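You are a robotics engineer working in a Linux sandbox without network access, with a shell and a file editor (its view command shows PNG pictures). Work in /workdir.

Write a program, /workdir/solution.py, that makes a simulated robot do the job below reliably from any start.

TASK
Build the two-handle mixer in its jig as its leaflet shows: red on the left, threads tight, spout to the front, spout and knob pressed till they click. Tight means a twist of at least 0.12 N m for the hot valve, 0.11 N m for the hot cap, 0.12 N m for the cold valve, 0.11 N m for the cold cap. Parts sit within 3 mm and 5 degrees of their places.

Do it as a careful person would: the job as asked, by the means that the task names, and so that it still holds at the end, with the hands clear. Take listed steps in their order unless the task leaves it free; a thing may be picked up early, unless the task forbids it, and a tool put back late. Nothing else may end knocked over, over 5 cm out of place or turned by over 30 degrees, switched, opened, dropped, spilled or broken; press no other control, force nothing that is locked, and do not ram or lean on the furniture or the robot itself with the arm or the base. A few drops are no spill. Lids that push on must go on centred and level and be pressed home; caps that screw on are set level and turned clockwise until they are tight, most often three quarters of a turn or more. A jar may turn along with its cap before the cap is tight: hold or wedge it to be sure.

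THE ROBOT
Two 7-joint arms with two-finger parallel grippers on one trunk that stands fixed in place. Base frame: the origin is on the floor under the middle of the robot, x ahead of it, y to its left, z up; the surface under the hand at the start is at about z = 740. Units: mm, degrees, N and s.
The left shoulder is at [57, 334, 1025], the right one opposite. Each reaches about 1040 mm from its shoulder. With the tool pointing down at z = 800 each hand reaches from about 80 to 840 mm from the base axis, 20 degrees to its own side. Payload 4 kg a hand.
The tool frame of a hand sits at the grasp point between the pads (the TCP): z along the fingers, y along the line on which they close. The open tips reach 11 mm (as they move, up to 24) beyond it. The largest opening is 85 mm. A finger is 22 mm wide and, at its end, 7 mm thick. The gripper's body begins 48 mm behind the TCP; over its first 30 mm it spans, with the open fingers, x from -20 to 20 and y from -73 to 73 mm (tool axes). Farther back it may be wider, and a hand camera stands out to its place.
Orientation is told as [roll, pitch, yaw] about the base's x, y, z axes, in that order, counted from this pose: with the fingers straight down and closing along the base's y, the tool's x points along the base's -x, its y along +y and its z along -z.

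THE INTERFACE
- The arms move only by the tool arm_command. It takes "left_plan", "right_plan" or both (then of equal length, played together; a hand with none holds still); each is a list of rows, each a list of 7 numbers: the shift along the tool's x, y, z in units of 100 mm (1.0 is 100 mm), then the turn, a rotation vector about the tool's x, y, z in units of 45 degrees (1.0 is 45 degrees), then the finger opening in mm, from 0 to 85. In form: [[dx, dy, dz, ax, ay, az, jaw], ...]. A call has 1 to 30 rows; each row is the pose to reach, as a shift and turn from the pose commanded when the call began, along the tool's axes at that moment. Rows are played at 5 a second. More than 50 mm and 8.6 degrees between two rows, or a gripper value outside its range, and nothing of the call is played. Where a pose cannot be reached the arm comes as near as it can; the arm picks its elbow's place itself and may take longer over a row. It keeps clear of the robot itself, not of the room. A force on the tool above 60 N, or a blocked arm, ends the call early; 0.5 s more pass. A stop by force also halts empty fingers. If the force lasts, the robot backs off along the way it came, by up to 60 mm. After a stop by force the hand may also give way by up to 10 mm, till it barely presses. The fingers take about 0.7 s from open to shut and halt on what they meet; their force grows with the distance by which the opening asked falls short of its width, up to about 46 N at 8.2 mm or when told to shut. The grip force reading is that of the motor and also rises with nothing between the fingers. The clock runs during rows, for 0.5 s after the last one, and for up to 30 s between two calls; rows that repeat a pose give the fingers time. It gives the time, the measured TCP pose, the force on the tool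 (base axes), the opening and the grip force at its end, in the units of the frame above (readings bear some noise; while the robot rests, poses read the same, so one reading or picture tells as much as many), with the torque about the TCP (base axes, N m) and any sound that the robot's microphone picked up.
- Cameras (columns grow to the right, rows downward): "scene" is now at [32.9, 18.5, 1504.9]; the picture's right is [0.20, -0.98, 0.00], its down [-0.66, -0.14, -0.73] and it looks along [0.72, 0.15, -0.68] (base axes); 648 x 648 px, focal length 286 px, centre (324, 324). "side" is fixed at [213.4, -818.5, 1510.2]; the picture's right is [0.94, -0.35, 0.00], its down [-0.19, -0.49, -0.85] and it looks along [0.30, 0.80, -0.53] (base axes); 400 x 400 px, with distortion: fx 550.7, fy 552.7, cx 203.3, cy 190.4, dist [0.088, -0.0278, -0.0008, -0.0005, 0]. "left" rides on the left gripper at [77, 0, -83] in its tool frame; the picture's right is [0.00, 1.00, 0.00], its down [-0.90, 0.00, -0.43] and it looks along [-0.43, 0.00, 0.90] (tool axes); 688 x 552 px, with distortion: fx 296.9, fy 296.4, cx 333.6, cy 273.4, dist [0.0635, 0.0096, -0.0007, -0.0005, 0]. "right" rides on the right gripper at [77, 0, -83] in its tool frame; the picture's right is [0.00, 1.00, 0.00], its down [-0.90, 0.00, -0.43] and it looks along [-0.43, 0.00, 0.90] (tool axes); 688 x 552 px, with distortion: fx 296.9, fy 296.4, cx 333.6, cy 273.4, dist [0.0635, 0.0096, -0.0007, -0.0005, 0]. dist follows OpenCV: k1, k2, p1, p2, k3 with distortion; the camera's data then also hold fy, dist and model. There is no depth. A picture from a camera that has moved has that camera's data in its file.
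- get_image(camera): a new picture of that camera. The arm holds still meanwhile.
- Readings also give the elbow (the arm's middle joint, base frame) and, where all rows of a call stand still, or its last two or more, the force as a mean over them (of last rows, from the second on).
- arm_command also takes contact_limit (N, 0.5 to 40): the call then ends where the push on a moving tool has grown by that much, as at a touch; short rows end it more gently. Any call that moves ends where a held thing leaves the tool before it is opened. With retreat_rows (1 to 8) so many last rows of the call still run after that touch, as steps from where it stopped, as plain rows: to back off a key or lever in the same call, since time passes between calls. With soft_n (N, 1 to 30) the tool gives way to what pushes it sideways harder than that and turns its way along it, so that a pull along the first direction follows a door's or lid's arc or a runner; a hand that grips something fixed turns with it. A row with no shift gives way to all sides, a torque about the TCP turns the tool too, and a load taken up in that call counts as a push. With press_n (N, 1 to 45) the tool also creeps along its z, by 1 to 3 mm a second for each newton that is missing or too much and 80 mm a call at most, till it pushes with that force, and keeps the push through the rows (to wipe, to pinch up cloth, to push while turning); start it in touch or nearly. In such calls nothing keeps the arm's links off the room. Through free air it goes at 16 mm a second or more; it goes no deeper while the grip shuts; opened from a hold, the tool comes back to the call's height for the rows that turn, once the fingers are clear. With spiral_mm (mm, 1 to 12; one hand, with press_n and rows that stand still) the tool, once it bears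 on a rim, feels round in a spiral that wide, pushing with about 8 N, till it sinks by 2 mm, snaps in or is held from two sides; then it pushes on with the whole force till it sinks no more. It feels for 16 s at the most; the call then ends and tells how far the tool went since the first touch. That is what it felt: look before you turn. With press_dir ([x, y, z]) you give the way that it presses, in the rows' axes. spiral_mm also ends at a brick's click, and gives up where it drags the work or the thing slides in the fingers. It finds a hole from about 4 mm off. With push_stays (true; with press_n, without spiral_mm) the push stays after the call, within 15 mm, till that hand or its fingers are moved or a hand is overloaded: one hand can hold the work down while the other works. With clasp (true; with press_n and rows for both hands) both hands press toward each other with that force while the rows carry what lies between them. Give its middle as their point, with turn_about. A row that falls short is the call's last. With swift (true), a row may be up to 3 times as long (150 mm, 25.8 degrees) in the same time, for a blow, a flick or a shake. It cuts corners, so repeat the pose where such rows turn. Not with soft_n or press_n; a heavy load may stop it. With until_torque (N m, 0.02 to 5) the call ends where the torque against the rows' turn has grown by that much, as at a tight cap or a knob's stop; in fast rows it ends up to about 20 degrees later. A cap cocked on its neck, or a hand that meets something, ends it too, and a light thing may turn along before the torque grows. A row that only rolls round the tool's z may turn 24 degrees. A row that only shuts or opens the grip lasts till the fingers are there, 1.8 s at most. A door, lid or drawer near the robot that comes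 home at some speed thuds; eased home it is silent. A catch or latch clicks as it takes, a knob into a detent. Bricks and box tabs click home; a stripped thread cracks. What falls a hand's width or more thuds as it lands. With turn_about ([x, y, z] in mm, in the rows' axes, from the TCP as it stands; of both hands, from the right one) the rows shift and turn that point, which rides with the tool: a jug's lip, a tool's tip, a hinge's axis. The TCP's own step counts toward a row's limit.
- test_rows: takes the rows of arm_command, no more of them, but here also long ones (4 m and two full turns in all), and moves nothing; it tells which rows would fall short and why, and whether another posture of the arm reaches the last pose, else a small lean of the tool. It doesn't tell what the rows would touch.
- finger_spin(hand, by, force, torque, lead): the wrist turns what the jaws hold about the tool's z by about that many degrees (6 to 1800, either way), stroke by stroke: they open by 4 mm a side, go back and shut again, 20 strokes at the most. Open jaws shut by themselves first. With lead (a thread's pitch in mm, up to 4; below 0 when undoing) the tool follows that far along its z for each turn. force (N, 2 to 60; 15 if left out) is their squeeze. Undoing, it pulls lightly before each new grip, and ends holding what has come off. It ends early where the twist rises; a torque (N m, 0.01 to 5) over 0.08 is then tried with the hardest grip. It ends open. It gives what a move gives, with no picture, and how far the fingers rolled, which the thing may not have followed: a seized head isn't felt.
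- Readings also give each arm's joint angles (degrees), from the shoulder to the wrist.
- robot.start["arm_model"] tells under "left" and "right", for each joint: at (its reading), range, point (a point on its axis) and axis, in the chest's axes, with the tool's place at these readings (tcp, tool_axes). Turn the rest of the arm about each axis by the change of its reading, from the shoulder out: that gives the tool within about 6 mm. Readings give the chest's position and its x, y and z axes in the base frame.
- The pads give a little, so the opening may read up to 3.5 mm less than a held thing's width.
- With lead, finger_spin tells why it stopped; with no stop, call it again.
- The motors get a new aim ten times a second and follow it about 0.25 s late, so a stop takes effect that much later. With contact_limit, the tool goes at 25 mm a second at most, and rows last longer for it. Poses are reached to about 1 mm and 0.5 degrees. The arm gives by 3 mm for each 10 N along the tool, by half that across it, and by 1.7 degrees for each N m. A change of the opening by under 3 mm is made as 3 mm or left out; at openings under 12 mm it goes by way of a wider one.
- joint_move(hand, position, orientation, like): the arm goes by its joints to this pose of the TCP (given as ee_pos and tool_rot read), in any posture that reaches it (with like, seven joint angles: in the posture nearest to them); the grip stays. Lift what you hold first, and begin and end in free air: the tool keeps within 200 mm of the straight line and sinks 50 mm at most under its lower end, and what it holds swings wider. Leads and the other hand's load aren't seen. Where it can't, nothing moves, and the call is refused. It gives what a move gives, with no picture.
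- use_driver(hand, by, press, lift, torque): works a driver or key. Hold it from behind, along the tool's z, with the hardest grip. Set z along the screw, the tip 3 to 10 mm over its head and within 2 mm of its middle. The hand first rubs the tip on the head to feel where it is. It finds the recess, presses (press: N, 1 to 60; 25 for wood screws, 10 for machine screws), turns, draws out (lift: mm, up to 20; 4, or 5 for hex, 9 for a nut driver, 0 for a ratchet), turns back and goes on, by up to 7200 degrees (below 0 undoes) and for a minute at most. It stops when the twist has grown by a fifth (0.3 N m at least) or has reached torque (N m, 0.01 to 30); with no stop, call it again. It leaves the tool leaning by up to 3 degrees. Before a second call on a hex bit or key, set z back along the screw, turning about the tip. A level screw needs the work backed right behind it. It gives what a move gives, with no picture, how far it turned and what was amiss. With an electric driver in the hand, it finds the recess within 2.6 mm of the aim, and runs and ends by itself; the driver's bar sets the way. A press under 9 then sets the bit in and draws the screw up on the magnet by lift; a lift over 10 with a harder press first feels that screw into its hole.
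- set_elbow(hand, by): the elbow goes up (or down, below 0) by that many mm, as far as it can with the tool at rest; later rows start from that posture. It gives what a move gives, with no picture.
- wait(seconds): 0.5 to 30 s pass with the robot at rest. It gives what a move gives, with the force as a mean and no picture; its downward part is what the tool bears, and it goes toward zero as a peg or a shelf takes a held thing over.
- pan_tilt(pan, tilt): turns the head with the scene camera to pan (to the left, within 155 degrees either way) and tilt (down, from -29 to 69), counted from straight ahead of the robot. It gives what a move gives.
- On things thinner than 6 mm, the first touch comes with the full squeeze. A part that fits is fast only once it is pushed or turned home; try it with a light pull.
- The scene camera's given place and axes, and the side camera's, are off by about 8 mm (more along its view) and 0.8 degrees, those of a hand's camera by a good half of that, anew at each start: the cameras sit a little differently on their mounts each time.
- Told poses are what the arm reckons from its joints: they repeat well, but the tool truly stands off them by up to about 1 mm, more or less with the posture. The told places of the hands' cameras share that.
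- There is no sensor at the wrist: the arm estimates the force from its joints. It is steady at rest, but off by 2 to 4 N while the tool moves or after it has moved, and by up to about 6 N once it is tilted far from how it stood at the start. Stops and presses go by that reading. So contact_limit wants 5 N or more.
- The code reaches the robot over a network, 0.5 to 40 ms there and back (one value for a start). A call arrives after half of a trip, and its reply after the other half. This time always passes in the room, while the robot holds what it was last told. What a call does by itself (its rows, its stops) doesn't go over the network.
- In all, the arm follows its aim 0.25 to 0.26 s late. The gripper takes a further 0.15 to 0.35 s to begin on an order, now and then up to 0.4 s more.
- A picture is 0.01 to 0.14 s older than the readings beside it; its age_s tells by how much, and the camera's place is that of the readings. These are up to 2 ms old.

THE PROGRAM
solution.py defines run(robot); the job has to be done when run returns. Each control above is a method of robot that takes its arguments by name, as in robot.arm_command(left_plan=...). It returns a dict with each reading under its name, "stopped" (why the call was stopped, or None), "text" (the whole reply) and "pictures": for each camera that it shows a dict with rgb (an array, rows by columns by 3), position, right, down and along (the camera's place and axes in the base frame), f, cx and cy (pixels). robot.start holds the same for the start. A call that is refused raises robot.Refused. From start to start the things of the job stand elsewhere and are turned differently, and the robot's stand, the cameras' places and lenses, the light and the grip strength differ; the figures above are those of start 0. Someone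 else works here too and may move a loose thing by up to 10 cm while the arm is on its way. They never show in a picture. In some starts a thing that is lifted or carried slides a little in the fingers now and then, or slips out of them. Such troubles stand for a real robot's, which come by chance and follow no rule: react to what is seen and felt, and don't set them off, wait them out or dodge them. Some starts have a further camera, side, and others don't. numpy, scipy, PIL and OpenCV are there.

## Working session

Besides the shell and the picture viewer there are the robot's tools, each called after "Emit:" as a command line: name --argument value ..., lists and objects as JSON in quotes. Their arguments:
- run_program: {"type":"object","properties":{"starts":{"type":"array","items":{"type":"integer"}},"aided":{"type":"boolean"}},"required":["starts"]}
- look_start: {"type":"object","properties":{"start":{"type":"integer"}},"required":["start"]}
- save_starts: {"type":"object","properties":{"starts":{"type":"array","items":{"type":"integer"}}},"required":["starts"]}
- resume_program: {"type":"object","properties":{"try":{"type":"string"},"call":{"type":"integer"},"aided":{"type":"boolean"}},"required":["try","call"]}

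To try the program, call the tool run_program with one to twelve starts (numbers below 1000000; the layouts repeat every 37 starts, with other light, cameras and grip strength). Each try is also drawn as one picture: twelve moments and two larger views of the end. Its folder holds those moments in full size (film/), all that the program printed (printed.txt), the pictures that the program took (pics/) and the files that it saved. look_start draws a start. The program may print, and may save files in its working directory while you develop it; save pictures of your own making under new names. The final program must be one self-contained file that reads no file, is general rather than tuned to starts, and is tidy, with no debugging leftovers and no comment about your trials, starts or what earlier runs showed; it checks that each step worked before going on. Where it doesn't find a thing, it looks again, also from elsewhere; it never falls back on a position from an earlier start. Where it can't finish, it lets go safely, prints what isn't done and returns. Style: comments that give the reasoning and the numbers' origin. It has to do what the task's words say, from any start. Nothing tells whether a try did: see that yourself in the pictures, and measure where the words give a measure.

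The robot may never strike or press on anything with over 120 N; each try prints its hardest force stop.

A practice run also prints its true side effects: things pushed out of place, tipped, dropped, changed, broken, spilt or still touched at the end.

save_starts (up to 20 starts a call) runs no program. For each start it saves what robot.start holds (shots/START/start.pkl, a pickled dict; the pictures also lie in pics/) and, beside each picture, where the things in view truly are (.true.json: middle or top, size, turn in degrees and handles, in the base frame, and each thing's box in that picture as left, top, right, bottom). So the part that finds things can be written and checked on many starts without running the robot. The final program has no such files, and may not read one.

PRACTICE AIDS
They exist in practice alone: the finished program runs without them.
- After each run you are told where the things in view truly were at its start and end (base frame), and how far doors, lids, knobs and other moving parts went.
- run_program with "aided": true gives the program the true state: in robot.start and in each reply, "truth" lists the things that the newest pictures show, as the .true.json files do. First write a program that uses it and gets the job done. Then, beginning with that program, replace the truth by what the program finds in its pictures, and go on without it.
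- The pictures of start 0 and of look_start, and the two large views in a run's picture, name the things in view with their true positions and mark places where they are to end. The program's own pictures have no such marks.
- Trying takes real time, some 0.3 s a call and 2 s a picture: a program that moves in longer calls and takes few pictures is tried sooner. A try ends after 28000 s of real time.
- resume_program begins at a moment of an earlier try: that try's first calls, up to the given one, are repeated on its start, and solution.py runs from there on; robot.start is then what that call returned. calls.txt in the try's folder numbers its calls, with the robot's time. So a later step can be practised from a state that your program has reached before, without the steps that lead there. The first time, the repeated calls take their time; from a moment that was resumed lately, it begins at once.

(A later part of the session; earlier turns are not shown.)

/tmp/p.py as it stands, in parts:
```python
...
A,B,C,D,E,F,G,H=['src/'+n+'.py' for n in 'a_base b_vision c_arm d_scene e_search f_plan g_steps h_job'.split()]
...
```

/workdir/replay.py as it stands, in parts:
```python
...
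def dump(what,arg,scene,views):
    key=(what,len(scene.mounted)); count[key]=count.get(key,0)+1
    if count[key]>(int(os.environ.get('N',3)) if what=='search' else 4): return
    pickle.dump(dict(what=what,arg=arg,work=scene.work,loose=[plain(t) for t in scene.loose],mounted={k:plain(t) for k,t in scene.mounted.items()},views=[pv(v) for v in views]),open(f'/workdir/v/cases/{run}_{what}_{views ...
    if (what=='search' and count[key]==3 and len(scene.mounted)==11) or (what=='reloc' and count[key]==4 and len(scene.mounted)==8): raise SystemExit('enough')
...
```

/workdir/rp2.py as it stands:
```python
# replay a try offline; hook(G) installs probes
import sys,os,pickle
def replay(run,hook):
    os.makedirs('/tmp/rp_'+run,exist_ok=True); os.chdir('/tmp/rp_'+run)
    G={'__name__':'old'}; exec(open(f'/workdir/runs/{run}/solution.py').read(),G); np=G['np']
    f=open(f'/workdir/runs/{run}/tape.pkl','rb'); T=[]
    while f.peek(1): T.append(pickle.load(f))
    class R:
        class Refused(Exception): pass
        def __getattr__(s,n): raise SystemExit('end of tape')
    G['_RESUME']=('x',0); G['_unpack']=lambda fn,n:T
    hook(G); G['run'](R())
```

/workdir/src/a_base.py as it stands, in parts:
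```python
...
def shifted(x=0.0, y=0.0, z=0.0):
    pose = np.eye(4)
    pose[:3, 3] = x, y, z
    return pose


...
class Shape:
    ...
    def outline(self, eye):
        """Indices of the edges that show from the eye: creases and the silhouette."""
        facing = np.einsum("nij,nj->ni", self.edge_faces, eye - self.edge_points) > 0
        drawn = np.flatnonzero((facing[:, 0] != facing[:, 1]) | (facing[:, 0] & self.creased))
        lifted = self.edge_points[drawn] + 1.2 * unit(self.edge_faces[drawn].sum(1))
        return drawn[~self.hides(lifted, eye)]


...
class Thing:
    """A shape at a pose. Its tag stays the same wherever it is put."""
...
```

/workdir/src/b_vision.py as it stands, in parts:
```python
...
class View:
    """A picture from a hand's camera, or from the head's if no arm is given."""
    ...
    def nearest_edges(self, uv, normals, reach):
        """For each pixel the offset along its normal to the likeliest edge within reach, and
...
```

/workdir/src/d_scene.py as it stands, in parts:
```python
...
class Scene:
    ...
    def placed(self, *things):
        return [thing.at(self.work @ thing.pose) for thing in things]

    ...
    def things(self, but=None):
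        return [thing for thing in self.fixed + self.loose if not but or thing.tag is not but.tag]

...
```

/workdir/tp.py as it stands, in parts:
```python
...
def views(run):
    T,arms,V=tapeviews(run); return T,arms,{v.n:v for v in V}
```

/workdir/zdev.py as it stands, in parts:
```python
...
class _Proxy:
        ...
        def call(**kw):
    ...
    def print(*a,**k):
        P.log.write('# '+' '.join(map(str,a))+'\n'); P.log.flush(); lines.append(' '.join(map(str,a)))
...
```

```bash
cd /workdir; cat src/b_vision.py
```

```text
# ------------------------------------------------------------------------------------------
# Vision. Chrome mirrors whatever is near, so things are known by their edges: a shape is laid
# over several pictures at once, and colour only tells the painted parts from each other.
# ------------------------------------------------------------------------------------------
DIRECTIONS = 8     # edge directions that the search tells apart
SEARCH_STEP = 2.0  # and the places


def screened(points, eye, things):
    """Which of the points the things hide from the eye."""
    hidden = np.zeros(len(points), bool)
    if len(points):
        rays = unit(eye - points)
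        for thing in things:
            aside = np.linalg.norm(np.cross(thing.centre - points, rays), axis=1)
            if aside.min() < thing.shape.radius:
                local = inv(thing.pose)
                hidden |= thing.shape.hides(apply(local, points + 1.5 * rays), apply(local, eye))
    return hidden


class View:
    """A picture from a hand's camera, or from the head's if no arm is given."""

    def __init__(self, picture, arm=None):
        self.arm = arm
        self.tool, self.opening = (arm.pose, arm.gap) if arm else (None, None)
        self.rgb = np.ascontiguousarray(picture["rgb"])
        self.size = np.array(self.rgb.shape[1::-1])
        self.focal = np.array([picture["f"], picture.get("fy", picture["f"])])
        self.middle = np.array([picture["cx"], picture["cy"]]) - 0.5  # told from a pixel's corner
        self.distortion = picture.get("dist", np.zeros(5))
        self.told = shifted(*picture["position"])
        self.told[:3, :3] = np.stack([picture[axis] for axis in ("right", "down", "along")], 1)

    @property
    def camera(self):
        return self.told @ self.arm.mount if self.arm else self.told

    def pixels(self, points):
        """Where points given in the camera's frame show."""
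        k1, k2, p1, p2, _ = self.distortion
        depth = np.maximum(points[..., 2], 1.0)
        x, y = np.clip(points[..., 0] / depth, -3, 3), np.clip(points[..., 1] / depth, -3, 3)
        r2 = x * x + y * y
        grow = 1 + k1 * r2 + k2 * r2 * r2
        return self.middle + self.focal * np.stack(
            [x * grow + 2 * p1 * x * y + p2 * (r2 + 2 * x * x),
             y * grow + 2 * p2 * x * y + p1 * (r2 + 2 * y * y)], -1)

    def project(self, points):
        return self.pixels(apply(inv(self.camera), points))

    def shows(self, points, margin=None):
        """Which points lie in the picture and not behind the hand."""
        uv = self.project(points)
        border = 6 + (margin or 0)
        inside = ((uv > border) & (uv < self.size - 1 - border)).all(-1)
        to_tool = inv(self.tool)
        eye = apply(to_tool, self.camera[:3, 3])
        rays = apply(to_tool, points) - eye + 1e-9
        margin = self.arm.mount_doubt if margin is None else margin
        for low, high in both_halves(hand_boxes(self.opening)[:5]):
            ends = np.stack([(low - margin - eye) / rays, (high + margin - eye) / rays])
            enter, leave = ends.min(0).max(-1), ends.max(0).min(-1)
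            inside &= ~((enter < leave) & (enter < 1) & (leave > 0))
        return inside

    @cached_property
    def image(self):
        """The square root evens out the contrast between shadow and light."""
        roots = cv2.GaussianBlur(np.sqrt(self.rgb.astype(np.float32) + 4), (0, 0), 0.8)
        return (1024 * roots).astype(np.int16)

    def gradient(self):
        """Size and direction of the colour gradient."""
        smooth = cv2.GaussianBlur(self.image.astype(np.float32), (0, 0), 0.6)
        gx, gy = (cv2.Sobel(smooth, -1, *order) / 8 for order in ((1, 0), (0, 1)))
        xx, yy, xy = (np.einsum("ijk,ijk->ij", a, b) for a, b in ((gx, gx), (gy, gy), (gx, gy)))
        size = np.sqrt((xx + yy + np.hypot(xx - yy, 2 * xy)) / 2)
        return size, np.arctan2(2 * xy, xx - yy) / 2

    @cached_property
    def grain(self):
        """Most of a picture is bare board or table, so the median gradient is its noise."""
        return max(float(np.median(self.gradient()[0][:self.size[1] // 2])), 38.0)

    @cached_property
    def edges(self):
        """Thin edges, from 0 (grain, soft shadows) to 255 (sharp and clear)."""
        size, direction = self.gradient()
        u, v = np.meshgrid(*(np.arange(n, dtype=np.float32) for n in self.size))
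        du, dv = np.cos(direction), np.sin(direction)
        beside = {k: cv2.remap(size, u + k * du, v + k * dv, cv2.INTER_LINEAR)
                  for k in (-3, -1, 1, 3)}
        height = (size - np.minimum(beside[-3], beside[3])) / self.grain
        crest = (size >= beside[-1]) & (size > beside[1])
        return (255 * crest * np.clip((height - 1.5) / 3, 0, 1)).astype(np.uint8)

    @cached_property
    def edge_maps(self):
        """For each direction, how near an edge of about that direction is, from 0 to 255.
        The slack is what SEARCH_STEP makes in pixels on the table."""
        slack = SEARCH_STEP * 0.8 * self.focal[0] / (self.camera[2, 3] - TABLE_TOP)
        slack = np.clip(slack, 1.5, 3.5)
        reach = np.arange(-int(2 * slack), int(2 * slack) + 1)
        maps, direction = [], self.gradient()[1]
        for k in range(DIRECTIONS):
            agree = np.cos(direction - k * np.pi / DIRECTIONS) ** 2
            found = (self.edges * np.clip((agree - 0.72) / 0.2, 0, 1)).astype(np.uint8)
            for axis in (0, 1):
                fading = [cv2.convertScaleAbs(found, alpha=np.exp(-0.5 * (d / slack) ** 2))
                          for d in reach]
                found = np.max([np.roll(image, d, axis) for image, d in zip(fading, reach)], 0)
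            maps.append(found)
        return np.array(maps)

    @cached_property
    def paints(self):
        """For each pixel, one bit for each material whose colour it has. Colours are logarithms
        of red and blue over green, less the board's, which takes out the light's and the camera's
        cast. So measured, the table and the knob lie at (0.1, -0.2), wood at (0.3, -0.5), brass
        at (0.35, -1.2), red at (1.3, -0.3) and blue at (-0.5, 0.5); the limits lie between."""
        r, g, b = cv2.split(np.log((cv2.GaussianBlur(self.rgb, (0, 0), 0.8) + np.float32(3))
                                   / (self.arm.board_colour + 3).astype(np.float32)))
        x, y = r - g, b - g
        red = x + 0.45 * y > 0.25
        blue = (y > 0.2) | ((y > 0.03) & (y + 0.6 * x > 0.09))
        grey = ~red & ~blue & (y > -0.36)
        # A cap's white letter is a thin stroke in which even the weakest channel is bright.
        weakest = np.log(self.rgb.min(2) + np.float32(10))
        stroke = cv2.morphologyEx(weakest, cv2.MORPH_TOPHAT, np.ones((11, 11))) > 0.5
        letter = ndimage.maximum_filter(stroke, 9)
        maps = {HOLE: ~letter, LETTER: letter, CHROME: grey, RED: red, BLUE: blue,
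                BRASS: ~red & (y < -0.55), WOOD: ~red & (y < -0.3) & (y > -0.8),
                WHITE: grey & (y < -0.07) & (g > -0.45)}
        return sum(found.astype(np.uint8) << material for material, found in maps.items())

    def strangeness(self, known, points):
        """How many edges that the known things don't account for lie round each point: their
        length in a square of 30 mm, in units of its side."""
        edges = self.edges.copy()
        for thing in known:
            cloud = apply(inv(self.camera) @ thing.pose, thing.shape.cloud)
            uv = self.pixels(cloud[cloud[:, 2] > 30]).astype(np.int32)
            for u, v in uv[((uv > -5) & (uv < self.size + 5)).all(1)].tolist():
                cv2.circle(edges, (u, v), 4, 0, -1)
        total = cv2.integral(edges) / 255
        half = 15 * self.focal[0] / np.linalg.norm(points - self.camera[:3, 3], axis=1)[:, None]
        (u0, v0), (u1, v1) = (np.clip(self.project(points) + d, 0, self.size).astype(int).T
                              for d in (-half, half))
        return (total[v1, u1] - total[v0, u1] - total[v1, u0] + total[v0, u0]) / (2 * half[:, 0])

    def sample(self, image, uv):
        u, v = np.clip(np.round(uv), 0, self.size - 1).astype(int).T
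        return image[v.T, u.T]

    def hidden(self, points, others):
        return ~self.shows(points) | screened(points, self.camera[:3, 3], others)

    def outline(self, thing, others=()):
        """The thing's visible edge points (in its own frame), their pixels, the edges' normals
        in the picture, and their lengths in pixels."""
        shape = thing.shape
        drawn = shape.outline(apply(inv(thing.pose), self.camera[:3, 3]))
        drawn = drawn[~self.hidden(apply(thing.pose, shape.edge_points[drawn]), others)]
        points = shape.edge_points[drawn]
        to_camera = inv(self.camera) @ thing.pose
        uv = self.pixels(apply(to_camera, points))
        step = 2 * (self.pixels(apply(to_camera, points + shape.edge_steps[drawn] / 2)) - uv)
        return points, uv, unit(step[:, ::-1] * [-1, 1]), np.linalg.norm(step, axis=1)

    def nearest_edges(self, uv, normals, reach):
        """For each pixel the offset along its normal to the likeliest edge within reach, and
        how clear (0 to 1) that edge is."""
        offsets = np.arange(-reach - 3, reach + 3.01, 0.5)
        lines = uv[:, None] + offsets[:, None] * normals[:, None]
        along = (normals[:, ::-1] * [-1, 1])[:, None]
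        rows = [cv2.remap(self.image, (lines + k * along).astype(np.float32), None,
                          cv2.INTER_CUBIC, borderMode=cv2.BORDER_REPLICATE).astype(np.float32)
                for k in (-1.5, 0, 1.5)]
        profile = sum(rows) / 3
        slope = np.linalg.norm(profile[:, 2:] - profile[:, :-2], axis=2)
        sideways = np.linalg.norm(rows[2] - rows[0], axis=2)[:, 5:-5] / 3
        left, mid, right = slope[:, 3:-5], slope[:, 4:-4], slope[:, 5:-3]
        height = (mid - np.minimum(slope[:, :-8], slope[:, 8:])) / self.grain
        clear = (np.clip((height - 1.0) / 3, 0, 1) * (mid >= left) * (mid > right)
                 * np.clip(2 - 3.5 * sideways / (mid + 1e-6), 0, 1))
        offsets = offsets[5:-5] + 0.25 * (left - right) / np.minimum(left - 2 * mid + right, -1e-6)
        pick = np.argmax(clear * mid ** 0.3 * np.exp(-np.minimum((offsets / reach) ** 2, 9)), 1)
        index = np.arange(len(uv))
        return offsets[index, pick], clear[index, pick]


def solve(things, views, to_camera, x, spread, reaches, update, others):
    """Edge fit of parameters x, which are expected within the spread of 0. The things are given
    in one frame, which to_camera(x, view) takes to a camera's and update(x) to the base's.
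    Each round looks for edges within a shorter reach."""
    spread = np.asarray(spread, float)
    for reach in reaches:
        pairs, frame = [], update(x)
        for thing, view in itertools.product(things, views):
            placed = thing.at(frame @ thing.pose)
            points, uv, normals, length = view.outline(
                placed, [other for other in others if other.tag is not thing.tag])
            if len(points):
                offset, clear = view.nearest_edges(uv, normals, reach)
                pairs.append((view, apply(thing.pose, points), uv + offset[:, None] * normals,
                              normals, clear * np.minimum(length, 5) / 5))
        if not pairs:
            break

        def misses(x):
            return np.concatenate([
                ((view.pixels(apply(to_camera(x, view), points)) - edge) * normals).sum(1)
                for view, points, edge, normals, _ in pairs])

        trust = np.concatenate([pair[-1] for pair in pairs])
        miss = misses(x)
        slopes = np.stack([(misses(x + 0.01 * e) - miss) / 0.01 for e in np.eye(len(x))], 1)
        step = np.zeros(len(x))
        for _ in range(6):  # reweighted least squares: stray edges lose their say
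            weight = trust / (1 + ((miss + slopes @ step) / (0.3 * reach)) ** 2)
            step = -np.linalg.solve(slopes.T * weight @ slopes + np.diag(spread ** -2),
                                    slopes.T @ (weight * miss) + x / spread ** 2)
        x = x + step
    update(x)
    return x


def refine(thing, views, others=(), spread=(5, 5, 5, 10, 10, 10), reaches=(4, 3, 2, 1.5, 1.5)):
    """The thing moved to where it fits the pictures best. spread is how far it may be off,
    along and about the base's axes through its centre."""
    pivot = shifted(*thing.centre)
    rest = inv(pivot) @ thing.pose
    to_view = {view: inv(view.camera) for view in views}

    def pose(x):
        return pivot @ shifted(*x[:3]) @ turned(x[3:]) @ rest

    x = solve([thing.at(np.eye(4))], views, lambda x, view: to_view[view] @ pose(x), np.zeros(6),
              spread, reaches, pose, others)
    return thing.at(pose(x))


def best_fit(thing, poses, views, others, **how):
    """The thing refined from whichever of the four most promising poses ends best."""
    poses = sorted(poses, key=lambda pose: -agreement(thing.at(pose), views, others))[:4]
    fits = [refine(thing.at(pose), views, others, **how) for pose in poses]
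    return max(fits, key=lambda fit: agreement(fit, views, others))


def agreement(thing, views, others=()):
    """The share of the thing's visible outline that has an edge under it."""
    others = [other for other in others if other.tag is not thing.tag]
    found = total = 0.0
    for view in views:
        points, uv, normals, length = view.outline(thing, others)
        if len(points):
            offset, clear = view.nearest_edges(uv, normals, 2.0)
            found += length @ (clear * np.exp(-np.minimum((offset / 1.3) ** 2, 9)))
            total += length.sum()
    return found / max(total, 40.0)  # under 40 pixels of outline prove little


def likeness(thing, views, others=()):
    """The agreement of the outline, lessened by the share of the surface that is off colour."""
    others = [other for other in others if other.tag is not thing.tag]
    right = []
    for view in views:
        eye = apply(inv(thing.pose), view.camera[:3, 3]) - thing.shape.centre
        _, _, faces, paint = sketch(thing.shape, tuple(np.round(8 * unit(eye))))
        faces = apply(thing.pose, faces)
        seen = ~view.hidden(faces, others)
        u, v = np.round(view.project(faces[seen])).astype(int).T
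        right += list(view.paints[v, u] >> paint[seen] & 1)
    return agreement(thing, views, others) * sum(right) / max(len(right), 4)


@cache
def sketch(shape, direction):
    """A few points of the outline as seen from a direction, the edges' ways there, and a few
    points of the surface with their paint."""
    eye = shape.centre + 250 * unit(np.array(direction))
    drawn = shape.outline(eye)
    facing = (shape.normals * unit(eye - shape.points)).sum(1)
    faces = np.flatnonzero((facing > 0.3) & (shape.paint < PLAIN))
    faces = faces[~shape.hides(shape.points[faces] + 1.2 * shape.normals[faces], eye)]
    length = np.linalg.norm(np.cross(shape.edge_steps[drawn], unit(eye - shape.centre)), axis=1)

    def spread(indices, weights, count):
        total = np.cumsum(weights)
        return indices[np.searchsorted(total, (np.arange(count) + 0.5) / count * total[-1])]

    area, paint = (facing * shape.areas)[faces], shape.paint[faces]
    drawn = spread(drawn, length, 64)
    faces = spread(faces, area / np.bincount(paint, area)[paint], 24)  # each paint counts alike
    return (shape.edge_points[drawn], shape.edge_steps[drawn],
            shape.points[faces], shape.paint[faces])


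def slide(shape, poses, views, reach):
    """Slide the shape over the table from each pose, by up to reach either way.
    Returns each pose's best score and that pose moved to its best place."""
    steps = np.arange(-reach, reach + 0.1, SEARCH_STEP)
    shifts = np.stack(np.meshgrid(steps, steps, [0.0]), -1).reshape(-1, 3)
    centre = apply(poses[0], shape.centre)
    edge_score = paint_score = 0.0
    for view in views:
        width, area = view.size[0], view.size.prod()
        to_camera = inv(view.camera) @ poses
        eyes = np.round(8 * unit(inv(to_camera)[:, :3, 3] - shape.centre))
        sketches = [sketch(shape, tuple(eye)) for eye in eyes]
        points, ways, faces, paint = map(np.array, zip(*sketches))
        uv, ahead, face_uv = (
            view.pixels(local @ to_camera[:, :3, :3].transpose(0, 2, 1) + to_camera[:, None, :3, 3])
            for local in (points, points + ways / 2, faces))
        way = ahead - uv
        sector = np.round(np.arctan2(way[..., 0], -way[..., 1]) / np.pi * DIRECTIONS) % DIRECTIONS
        moves = (np.round(view.project(centre + shifts) - view.project(centre)) @ (1, width))

        def slid(maps, pixels, layer=0):
            index = (layer * area + np.round(pixels) @ (1, width)).astype(np.int32)
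            return maps.take(index[..., None] + moves.astype(np.int32), mode="clip")

        edge_score += slid(view.edge_maps, uv, sector).mean(1) / 255 / len(views)
        right = slid(view.paints, face_uv) >> paint[..., None].astype(np.uint8) & 1
        paint_score += right.mean(1) / len(views)
    score = edge_score * paint_score ** 2
    best = poses.copy()
    best[:, :3, 3] += shifts[score.argmax(1)]
    return score.max(1), best
```

```bash
cd /workdir; mkdir -p v/tr; cat > t72.py <<'E'
# replay and dump the state at each track()
import sys,pickle
from rp2 import replay
run=sys.argv[1]; stop=int(sys.argv[2])
def hook(G):
    np=G['np']; t0=G['track']; cv2=G['cv2']; out=[]
    def look(self):
        r=self.call("get_image",camera=self.name); v=G['View'](r["pictures"][self.name],self); v.n=self.robot.n-1; v.pic={k:x for k,x in r["pictures"][self.name].items() if k!='rgb'}; return v
    G['Arm'].look=look
    def plain(t): return (t.kind,t.pose)
    def pv(v): return dict(pic=v.pic,rgb=cv2.imencode('.png',v.rgb)[1],tool=v.tool,opening=v.opening,n=v.n,arm=(v.arm.name,v.arm.mount,v.arm.board_colour))
    def track(scene,views,load=()):
        pickle.dump(dict(work=scene.work,loose=[plain(t) for t in scene.loose],mounted={k:plain(t) for k,t in scene.mounted.items()},load=[plain(t) for t in load],views=[pv(v) for v in views]),open(f'/workdir/v/tr/{run}_{views[-1].n:04d}.pkl','wb'))
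        if views[-1].n>stop: raise SystemExit('enough')
        t0(scene,views,load)
    G['track']=track
replay(run,hook)
E
(python t72.py 038_start21 508; python t72.py 038_start66 9999) > /tmp/a.txt 2>&1 &
(python t72.py 038_start6 9999; python t72.py 038_start35 9999) > /tmp/b.txt 2>&1; wait; cat /tmp/a.txt /tmp/b.txt; ls v/tr | wc -l
```

```text
, in install
  File "<string>", line 2090, in bring
  File "<string>", line 2217, in insert
  File "<string>", line 2057, in measure
  File "/workdir/t72.py", line 14, in track
    if views[-1].n>stop: raise SystemExit('enough')
                         ^^^^^^^^^^^^^^^^^^^^^^^^^^
SystemExit: enough
 | cpu 181s 477MB
The mixer is built. | cpu 117s 397MB
The mixer is built. | cpu 179s 393MB
The mixer is built. | cpu 128s 407MB
128
```

```bash
cd /workdir; cat src/e_search.py
```

```text
# ------------------------------------------------------------------------------------------
# Finding the parts.
# ------------------------------------------------------------------------------------------
CELL = 20.0
# The turn about its axis after which a part looks the same; the round ones aren't listed.
PERIOD = {"hot valve": 60, "cold valve": 60, "handle": 90, "spout": 360}
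# How each part can lie on a level top, as turns from upright. Ring and handles are the
# same both ways up.
UPRIGHT, ON_SIDE, UPSIDE_DOWN = np.eye(4), turned(Y, 90), turned(Y, 180)
LIES = {
    "hot valve": [UPRIGHT, ON_SIDE],
    "cold valve": [UPRIGHT, ON_SIDE],
    "shroud": [UPRIGHT, turned(Y, 95), UPSIDE_DOWN],
    "handle": [UPRIGHT, ON_SIDE @ turned(Z, 45)],
    "hot cap": [UPRIGHT, ON_SIDE, UPSIDE_DOWN],
    "cold cap": [UPRIGHT, ON_SIDE, UPSIDE_DOWN],
    "lying rod": [turned(Y, 88)],
    "knob": [UPRIGHT, ON_SIDE, UPSIDE_DOWN],
    "ring": [UPRIGHT, ON_SIDE],
    "stem": [turned(Y, 80), turned(Y, 93), turned(Y, 103)],
}
# Where a part stands if it is in its holder; the spout's weight tips it by the holder's play.
STANDS = {"hot valve": (0, HOT_HOLDER), "cold valve": (0, COLD_HOLDER), "rod": (0, ROD_STAND),
          "spout": (3, SPOUT_STAND)}
# A ring that falls on a cap slides down to the handle's arms.
PERCHES = {"ring": [shifted(0, y, 111.5) for y in (PORT_Y, -PORT_Y)]}
LIKELY = 0.25  # a part scores 0.35 to 0.8 at its true pose, and under 0.25 on clutter


def spins(kind, period):
    """Turns about z so close together that no point of the part moves by more than 6 mm."""
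    count = int(period / min(20, np.degrees(6 / SHAPES[kind].radius))) + 1
    return np.array([turned(Z, period * k / count) for k in range(count)])


@cache
def attitudes(kind, tip=(0, 0, 0)):
    """The part in all its lies and headings and then tipped by a rotation vector, with its
    centre over the origin and its lowest point at z = 0."""
    shape = SHAPES[kind]
    periods = [PERIOD.get(kind, 0) if abs(lie[2, 2]) > 0.9 else 360 for lie in LIES[kind]]
    poses = np.array([turned(tip) @ spin @ lie @ shifted(*-shape.centre)
                      for lie, period in zip(LIES[kind], periods) for spin in spins(kind, period)])
    poses[:, 2, 3] = -(poses[:, 2, :3] @ shape.cloud.T).min(1)
    return poses


def on_body(x, y):
    return (abs(x) < 25) & (abs(y) < 85)


def lying_at(kind, x, y, reach):
    """A guess of the ways in which the part may rest at this place of the work frame: on the
    board, the body or the table, or leaning on the board's edge or a peg. A fallen spout's bend
    may lean on anything, but its stem lies about level, so that is what is sought."""
    kind = {"spout": "stem", "rod": "lying rod"}.get(kind, kind)
    inside = np.r_[(x, y) - BOARD_LOW, BOARD_HIGH - (x, y)]
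    outward = np.array([-X, -Y, X, Y])[inside.argmin()]
    options = [(PLATE_TOP * on_body(x, y), (0, 0, 0))] * bool(inside.min() > -CELL)
    options += [(-BOARD_THICKNESS, (0, 0, 0))] * bool(inside.min() < CELL)
    if abs(inside.min()) < SHAPES[kind].radius + CELL / 2 and kind != "stem":
        options += [(-BOARD_THICKNESS, tuple(tip * np.cross(Z, outward))) for tip in (12, 24, 36)]
    if kind == "handle" and np.hypot(x - PEG_X, abs(y) - PEG_Y) < 2 * CELL:
        options += [(0, tuple(28 * towards(side))) for side in range(0, 360, 45)]
    poses = np.concatenate([shifted(x, y, z) @ attitudes(kind, tip) for z, tip in options])
    return kind, poses, reach


def views_of(points, views, known, count):
    """The views that show most of the points, from near by and from different sides."""
    middle, costs = points.mean(0), {}
    for view in views:
        if view.shows(points).mean() > 0.5:
            lost = view.hidden(points, known).mean()
            if lost < 0.5:
                costs[view] = np.linalg.norm(view.camera[:3, 3] - middle) + 600 * lost
    rays, chosen = {view: view.camera[:3, 3] - middle for view in costs}, []
    while costs and len(chosen) < count:
        chosen.append(min(costs, key=lambda view: costs[view] + sum(
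            150 * np.exp(-(angle(rays[view], rays[other]) / 20) ** 2) for other in chosen)))
        del costs[chosen[-1]]
    return chosen


def busy_cells(scene, views, known):
    """A grid over the table, in the work frame, and where something unknown may lie: where most
    views show it, and on the body, whose own edges would hide it."""
    grid = np.moveaxis(np.mgrid[-400:201:CELL, -600:601:CELL, 5:6], 0, -1)[:, :, 0]
    points = apply(scene.work, grid.reshape(-1, 3))
    strange = np.full((len(views), len(points)), np.inf)
    for row, view in zip(strange, views):
        seen = (~view.hidden(points, known)
                & (np.linalg.norm(points - view.camera[:3, 3], axis=1) < 480))
        row[seen] = view.strangeness(known + scene.placed(scene.board), points[seen])
    count = np.isfinite(strange).sum(0)
    most = np.sort(strange, 0)[count // 3, np.arange(len(points))]  # a third may be in shadow
    busy = ((count > 1) & (most > 0.4)).reshape(grid.shape[:2])
    return grid, busy | on_body(grid[..., 0], grid[..., 1])


def plausibility(thing, scene):
    """Parts neither float nor sink into the table, and more often stand upright than not."""
    cloud = thing.cloud
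    floor = scene.floor(cloud, margin=-2)
    gap = (cloud[:, 2] - floor).min()
    if gap > 3:
        gap = min(gap, cKDTree(scene.obstacles(thing)).query(cloud)[0].min() - 1.5)
    return np.exp(-(gap / 6) ** 2) * (1.1 if tilt(thing.pose) < 50 else 1.0)


def distinctness(thing, scene, views):
    """The edges of board, table and leaflet match any straight outline, and they match it just
    as well farther along. Returns the share of the agreement that belongs to this one place."""
    others, steps = scene.things(), 1.4 * thing.shape.radius * scene.work[:3, :2].T
    beside = max(np.mean([agreement(thing.at(shifted(*way * step) @ thing.pose), views, others)
                          for way in (1, -1)]) for step in steps)
    return 1 - beside / max(agreement(thing, views, others), beside, 0.01)


def spout_on(stem, views, known):
    """The spout that goes with a stem, of which only the brass spigot is sure."""
    swings = [turned_about(15 * Z, (a, b, 0)) for a in range(-16, 17, 4) for b in range(-16, 17, 4)]
    poses = (stem.pose @ np.array(swings)[:, None] @ spins("spout", 360)).reshape(-1, 4, 4)
    scores, poses = slide(SHAPES["spout"], poses, views, 2)
    return best_fit(Thing("spout", None), poses[np.argsort(-scores)[:20]], views, known,
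                    spread=(3, 3, 3, 8, 8, 8))


def candidates(kind, guesses, views, scene):
    """The part fitted to the few places where it matches best, with its score there. A guess is
    the name of a shape, its poses round one place of the work frame, and how far to slide them."""
    known, rough = scene.things(), []

    def rating(thing, near):
        return (likeness(thing, near, known) * plausibility(thing, scene)
                * distinctness(thing, scene, near))

    for name, poses, reach in guesses:
        shape, poses = SHAPES[name], scene.work @ poses
        near = views_of(np.vstack([apply(pose, shape.sample[k::8]) for k, pose in enumerate(
            poses[np.linspace(0, len(poses) - 1, 8).astype(int)])]), views, known, 3)
        if len(near) > 1:
            scores, poses = slide(shape, poses, near, reach)
            rough += [(scores[k], Thing(kind, poses[k], shape), near)
                      for k in np.argsort(-scores)[:3]]
    tried, found = [], []
    for score, thing, near in sorted(rough, key=lambda entry: -entry[0]):
        close = [other for other in tried if np.linalg.norm(other.centre - thing.centre) < 15]
        if score > 0.1 and len(tried) < (4 if kind == "spout" else 24) and len(close) < 3:
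            tried.append(thing)
            near = views_of(thing.sample, views, known, 4) or near
            thing = refine(thing, near, known, (3, 3, 2, 8, 8, 8))
            if thing.shape is SHAPES["stem"]:
                thing = spout_on(thing, near, known)
            elif thing.shape is SHAPES["lying rod"]:  # only its ends tell where along it lies
                ways = (thing.pose, thing.pose @ turned_about(thing.shape.centre, X, 180))
                slid = [way @ shifted(z=along) for way in ways for along in range(-9, 10)]
                thing = best_fit(thing, slid, near, known, spread=(2,) * 6, reaches=(2, 1.5))
            found.append((rating(thing, near), thing, near))
    # A part that fits only so-so may be propped up on something.
    found.sort(key=lambda entry: -entry[0])
    for score, thing, near in found[:2]:
        for _ in range(2 * (0.1 < score < 0.45)):
            tipped = [raised(turned_about(thing.centre, towards(side), 14) @ thing.pose, 2)
                      for side in range(0, 360, 45)]
            fit = best_fit(thing, tipped, near, known, spread=(3, 3, 3, 8, 8, 8))
            score, thing = max((score, thing), (rating(fit, near), fit), key=lambda pair: pair[0])
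        found.append((score, thing, near))
    return [(score, thing) for score, thing, _ in found]


def overlap(a, b):
    """The share of the smaller thing that lies in or right at the other."""
    small, large = sorted((a, b), key=lambda thing: len(thing.shape.cloud))
    return (cKDTree(large.cloud).query(small.cloud, distance_upper_bound=3)[0] < 3).mean()


def search(kinds, scene, views):
    """Add to the scene what the views show of these parts."""
    missing = list(kinds)

    def doubt(thing):
        """The body's chrome suggests parts that aren't there, and they seldom stay on it."""
        return 1.5 * on_body(*apply(inv(scene.work), thing.centre)[:2]) + sum(
            other.kind == thing.kind and np.linalg.norm(other.centre - thing.centre) < 25
            for other in scene.mirages)

    def adopt(guesses, enough):
        found = [(score * 0.7 ** doubt(thing), thing) for kind in guesses
                 for score, thing in candidates(kind, guesses[kind], views, scene)]
        for score, thing in sorted(found, key=lambda pair: -pair[0]):
            parts = scene.loose + scene.placed(*scene.mounted.values())
            if (score > enough and thing.kind in missing
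                    and all(overlap(thing, other) < 0.2 for other in parts)):
                scene.loose.append(thing)
                missing.remove(thing.kind)

    def places(kind):
        near = ndimage.maximum_filter(busy, 1 + 2 * int(SHAPES[kind].radius / 2 / CELL))
        return ([lying_at(kind, x, y, CELL / 2) for x, y, _ in grid[near]]
                + [(kind, pose[None], 6) for pose in PERCHES.get(kind, [])])

    adopt({kind: [(kind, shifted(*place) @ turned(Z, start) @ spins(kind, 30) @ turned(Y, droop), 2)
                   for start in range(0, PERIOD.get(kind, 30), 30)]
           for kind, (droop, place) in STANDS.items() if kind in missing}, 0.75 * LIKELY)
    grid, busy = busy_cells(scene, views, scene.things())
    adopt({kind: places(kind) for kind in missing}, LIKELY)


def settled(part, scene):
    """A part that seems to lean by a few degrees, the error of its fit, stands flat: leaning on
    the board's edge or on a peg, it would lean by 12 or more. A rod lies on its foot and collar."""
    axis = part.pose[:3, 2] * np.sign(part.pose[2, 2])
    if part.shape is SHAPES["lying rod"]:
        seen = apply(part.pose, [0 * Z, 83 * Z])
        drops = seen[:, 2] - scene.floor(seen) - (2.5, 5)
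        foot, collar = seen - np.outer(drops * (drops < 8), Z)
        level = turned_about(foot, rotation_vector(swing(part.pose[:3, 2], collar - foot)))
        return part.at(level @ shifted(*foot - seen[0]) @ part.pose)
    if part.kind in ("rod", "spout") or angle(axis, Z) > 7:
        return part
    return part.at(turned_about(part.centre, rotation_vector(swing(axis, Z))) @ part.pose)


def relocate(part, scene, views):
    """The part as close views show it, if it is still about where it was; else None."""
    x, y, _ = apply(inv(scene.work), part.centre)
    scene.loose.remove(part)
    guesses = [(part.kind, inv(scene.work) @ part.pose[None], 4), lying_at(part.kind, x, y, 6)]
    score, found = max(candidates(part.kind, guesses, views, scene), key=lambda pair: pair[0],
                       default=(0, None))
    if score > 0.8 * LIKELY:
        scene.loose.append(settled(found, scene))
        return scene.loose[-1]
    scene.mirages.append(part)
    return None
```

```bash
cd /workdir; cat > trc.py <<'E'
from dev import *
class A_: pass
def case(fn):
    c=pickle.load(open(fn,'rb')); sc=Scene(c['work']); sc.keep_out=[]
    sc.loose=[Thing(*t) for t in c['loose']]; sc.mounted={k:Thing(*t) for k,t in c['mounted'].items()}; V=[]
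    for v in c['views']:
        a=A_(); a.name,a.mount,a.board_colour=v['arm']; a.pose,a.gap,a.mount_doubt=v['tool'],v['opening'],2.0
        V.append(View(dict(v['pic'],rgb=cv2.imdecode(v['rgb'],1)),a))
    return sc,V,[Thing(*t) for t in c['load']]
def fit(sc,V,load,things):
    f=t=0
    for th in things:
        others=[o for o in sc.things()+load if o.tag is not th.tag]
        for v in V:
            p,uv,n,l=v.outline(th,others)
            if len(p):
                o,c=v.nearest_edges(uv,n,2.0); f+=l@(c*np.exp(-np.minimum((o/1.3)**2,9))); t+=l.sum()
    return round(f/max(t,40),2),int(t)
if __name__=='__main__':
    for fn in sorted(glob.glob('v/tr/*.pkl')):
        sc,V,load=case(fn); w=sc.work; track(sc,V,load); B=sc.placed(sc.board)
        w2=sc.work; a=fit(sc,V,load,sc.placed(*sc.fixtures.values())),fit(sc,V,load,B)
        sc.work=w@shifted(-12,9,0); track(sc,V,load); b=fit(sc,V,load,sc.placed(*sc.fixtures.values())),fit(sc,V,load,sc.placed(sc.board))
        print(fn[9:-4],len(V),[t.kind for t in load],a,b[0][0],b[1][0],np.round((w2-w)[:2,3],1))
E
python trc.py | awk '{printf "%s\n", $0}' | cut -c1-110 > /tmp/o.txt; grep "\['" /tmp/o.txt | head -60; tail -n +26 /tmp/o.txt | head -8
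```

```text
start21_0065 1 ['hot valve'] ((0.59, 950), (0.34, 692)) 0.1 0.13 [-2.   0.5]
start21_0121 1 ['cold valve'] ((0.66, 1230), (0.08, 801)) 0.08 0.01 [-0.3 -0.5]
start21_0175 1 ['shroud'] ((0.63, 975), (0.74, 622)) 0.08 0.02 [-0.7  1.4]
start21_0197 1 ['shroud'] ((0.67, 1429), (0.27, 651)) 0.08 0.0 [ 1. -1.]
start21_0220 1 ['handle'] ((0.67, 1433), (0.12, 642)) 0.11 0.02 [-1.8  0.9]
start21_0242 1 ['handle'] ((0.57, 1401), (0.49, 744)) 0.11 0.0 [ 0.5 -0. ]
start21_0267 1 ['hot cap'] ((0.74, 889), (0.57, 794)) 0.07 0.02 [-1.2 -0.4]
start21_0322 1 ['cold cap'] ((0.61, 1095), (0.23, 588)) 0.14 0.0 [ 0.5 -0.4]
start21_0406 1 ['rod'] ((0.72, 445), (0.44, 1100)) 0.06 0.03 [-2.6  1.5]
start21_0431 1 ['knob'] ((0.59, 125), (0.31, 510)) 0.17 0.03 [-0.4 -0.9]
start21_0476 1 ['ring'] ((0.54, 1091), (0.21, 702)) 0.07 0.01 [-0.7  0.1]
start21_0497 1 ['spout'] ((0.04, 749), (0.12, 899)) 0.05 0.04 [-0.5 -0.4]
start35_0059 1 ['hot valve'] ((0.74, 1297), (0.46, 1050)) 0.08 0.03 [ 0.9 -0.3]
start35_0116 1 ['cold valve'] ((0.82, 1234), (0.09, 339)) 0.14 0.02 [-1.   0.4]
start35_0170 1 ['shroud'] ((0.8, 978), (0.27, 735)) 0.11 0.02 [-0.4  0.2]
start35_0191 1 ['shroud'] ((0.79, 796), (0.35, 719)) 0.07 0.02 [0.2 0.6]
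start35_0212 1 ['handle'] ((0.74, 1481), (0.22, 657)) 0.08 0.01 [-0.2 -0.5]
start35_0238 1 ['handle'] ((0.77, 1019), (0.22, 535)) 0.14 0.01 [-0.8  0.6]
start35_0260 1 ['hot cap'] ((0.81, 779), (0.34, 681)) 0.1 0.01 [ 0.8 -0.5]
start35_0316 1 ['cold cap'] ((0.74, 1040), (0.2, 507)) 0.19 0.02 [-0.5  0.6]
start35_0372 1 ['rod'] ((0.65, 926), (0.52, 784)) 0.06 0.01 [-0.7  0.8]
start35_0394 1 ['knob'] ((0.73, 947), (0.17, 713)) 0.12 0.02 [-0.3 -0.6]
start35_0478 1 ['ring'] ((0.73, 1133), (0.1, 724)) 0.07 0.01 [-0.   0.2]
start35_0499 1 ['spout'] ((0.62, 1026), (0.43, 667)) 0.23 0.02 [-0.2  0. ]
start66_0063 1 ['hot valve'] ((0.52, 773), (0.18, 606)) 0.07 0.38 [-0.8  1.8]
start66_0128 1 ['cold valve'] ((0.67, 1626), (0.02, 596)) 0.18 0.0 [-0.5 -0.9]
start66_0195 1 ['shroud'] ((0.7, 1386), (0.17, 745)) 0.03 0.0 [1.  1.5]
start66_0230 1 ['shroud'] ((0.75, 1262), (0.09, 749)) 0.12 0.0 [-0.2 -1.3]
start66_0251 1 ['handle'] ((0.64, 1341), (0.13, 722)) 0.07 0.01 [0.7 1.2]
start66_0277 1 ['handle'] ((0.7, 989), (0.28, 738)) 0.04 0.0 [ 0.7 -0. ]
start66_0300 1 ['handle'] ((0.77, 1282), (0.08, 847)) 0.13 0.0 [-0.6 -1.1]
start66_0323 1 ['hot cap'] ((0.62, 1520), (0.61, 807)) 0.05 0.01 [1.1 1.1]
start66_0390 1 ['cold cap'] ((0.72, 1280), (0.1, 705)) 0.17 0.01 [-0.5 -0.8]
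start66_0456 1 ['rod'] ((0.78, 900), (0.1, 820)) 0.1 0.0 [ 0.5 -0.1]
start66_0479 1 ['knob'] ((0.78, 832), (0.21, 828)) 0.1 0.0 [-0.3 -1.3]
start66_0520 1 ['ring'] ((0.68, 1070), (0.17, 727)) 0.06 0.01 [0.3 0.3]
start66_0541 1 ['spout'] ((0.47, 379), (0.51, 907)) 0.08 0.02 [ 0.7 -0.6]
start6_0079 1 ['hot valve'] ((0.6, 1003), (0.53, 791)) 0.04 0.04 [1.3 1.8]
start6_0136 1 ['cold valve'] ((0.77, 1209), (0.08, 536)) 0.06 0.0 [ 0.5 -0.2]
start6_0186 1 ['shroud'] ((0.71, 1121), (0.26, 705)) 0.09 0.02 [1.2 2.8]
start6_0208 1 ['shroud'] ((0.77, 747), (0.24, 894)) 0.09 0.0 [-1.  -1.9]
start6_0230 1 ['handle'] ((0.62, 1398), (0.16, 683)) 0.13 0.01 [0.7 2. ]
start6_0253 1 ['handle'] ((0.74, 1043), (0.33, 507)) 0.16 0.01 [-1.3 -2.1]
start6_0275 1 ['hot cap'] ((0.58, 1254), (0.18, 718)) 0.08 0.0 [0.9 2.4]
start6_0328 1 ['cold cap'] ((0.76, 1060), (0.23, 807)) 0.09 0.0 [-0.6 -2.4]
start6_0388 1 ['rod'] ((0.7, 1076), (0.24, 749)) 0.09 0.0 [0.9 0.3]
start6_0408 1 ['knob'] ((0.64, 1511), (0.31, 386)) 0.17 0.01 [-0.1  0.2]
start6_0450 1 ['ring'] ((0.64, 1116), (0.22, 681)) 0.06 0.01 [1.  1.7]
start6_0473 1 ['spout'] ((0.74, 563), (0.35, 842)) 0.06 0.02 [-0.9 -1.2]
start21_0463 2 [] ((0.74, 2550), (0.39, 1331)) 0.06 0.01 [-0.7  0. ]
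start21_0476 1 ['ring'] ((0.54, 1091), (0.21, 702)) 0.07 0.01 [-0.7  0.1]
start21_0484 1 [] ((0.73, 1206), (0.01, 599)) 0.06 0.01 [0.2 0.2]
start21_0497 1 ['spout'] ((0.04, 749), (0.12, 899)) 0.05 0.04 [-0.5 -0.4]
start21_0508 2 [] ((0.04, 1800), (0.07, 1972)) 0.06 0.04 [-0.9  0.3]
start21_0512 2 [] ((0.03, 1606), (0.07, 1738)) 0.07 0.04 [ 1.2 -0.1]
start35_0059 1 ['hot valve'] ((0.74, 1297), (0.46, 1050)) 0.08 0.03 [ 0.9 -0.3]
start35_0067 1 [] ((0.76, 1573), (0.53, 987)) 0.09 0.02 [0.2 0.3]
```

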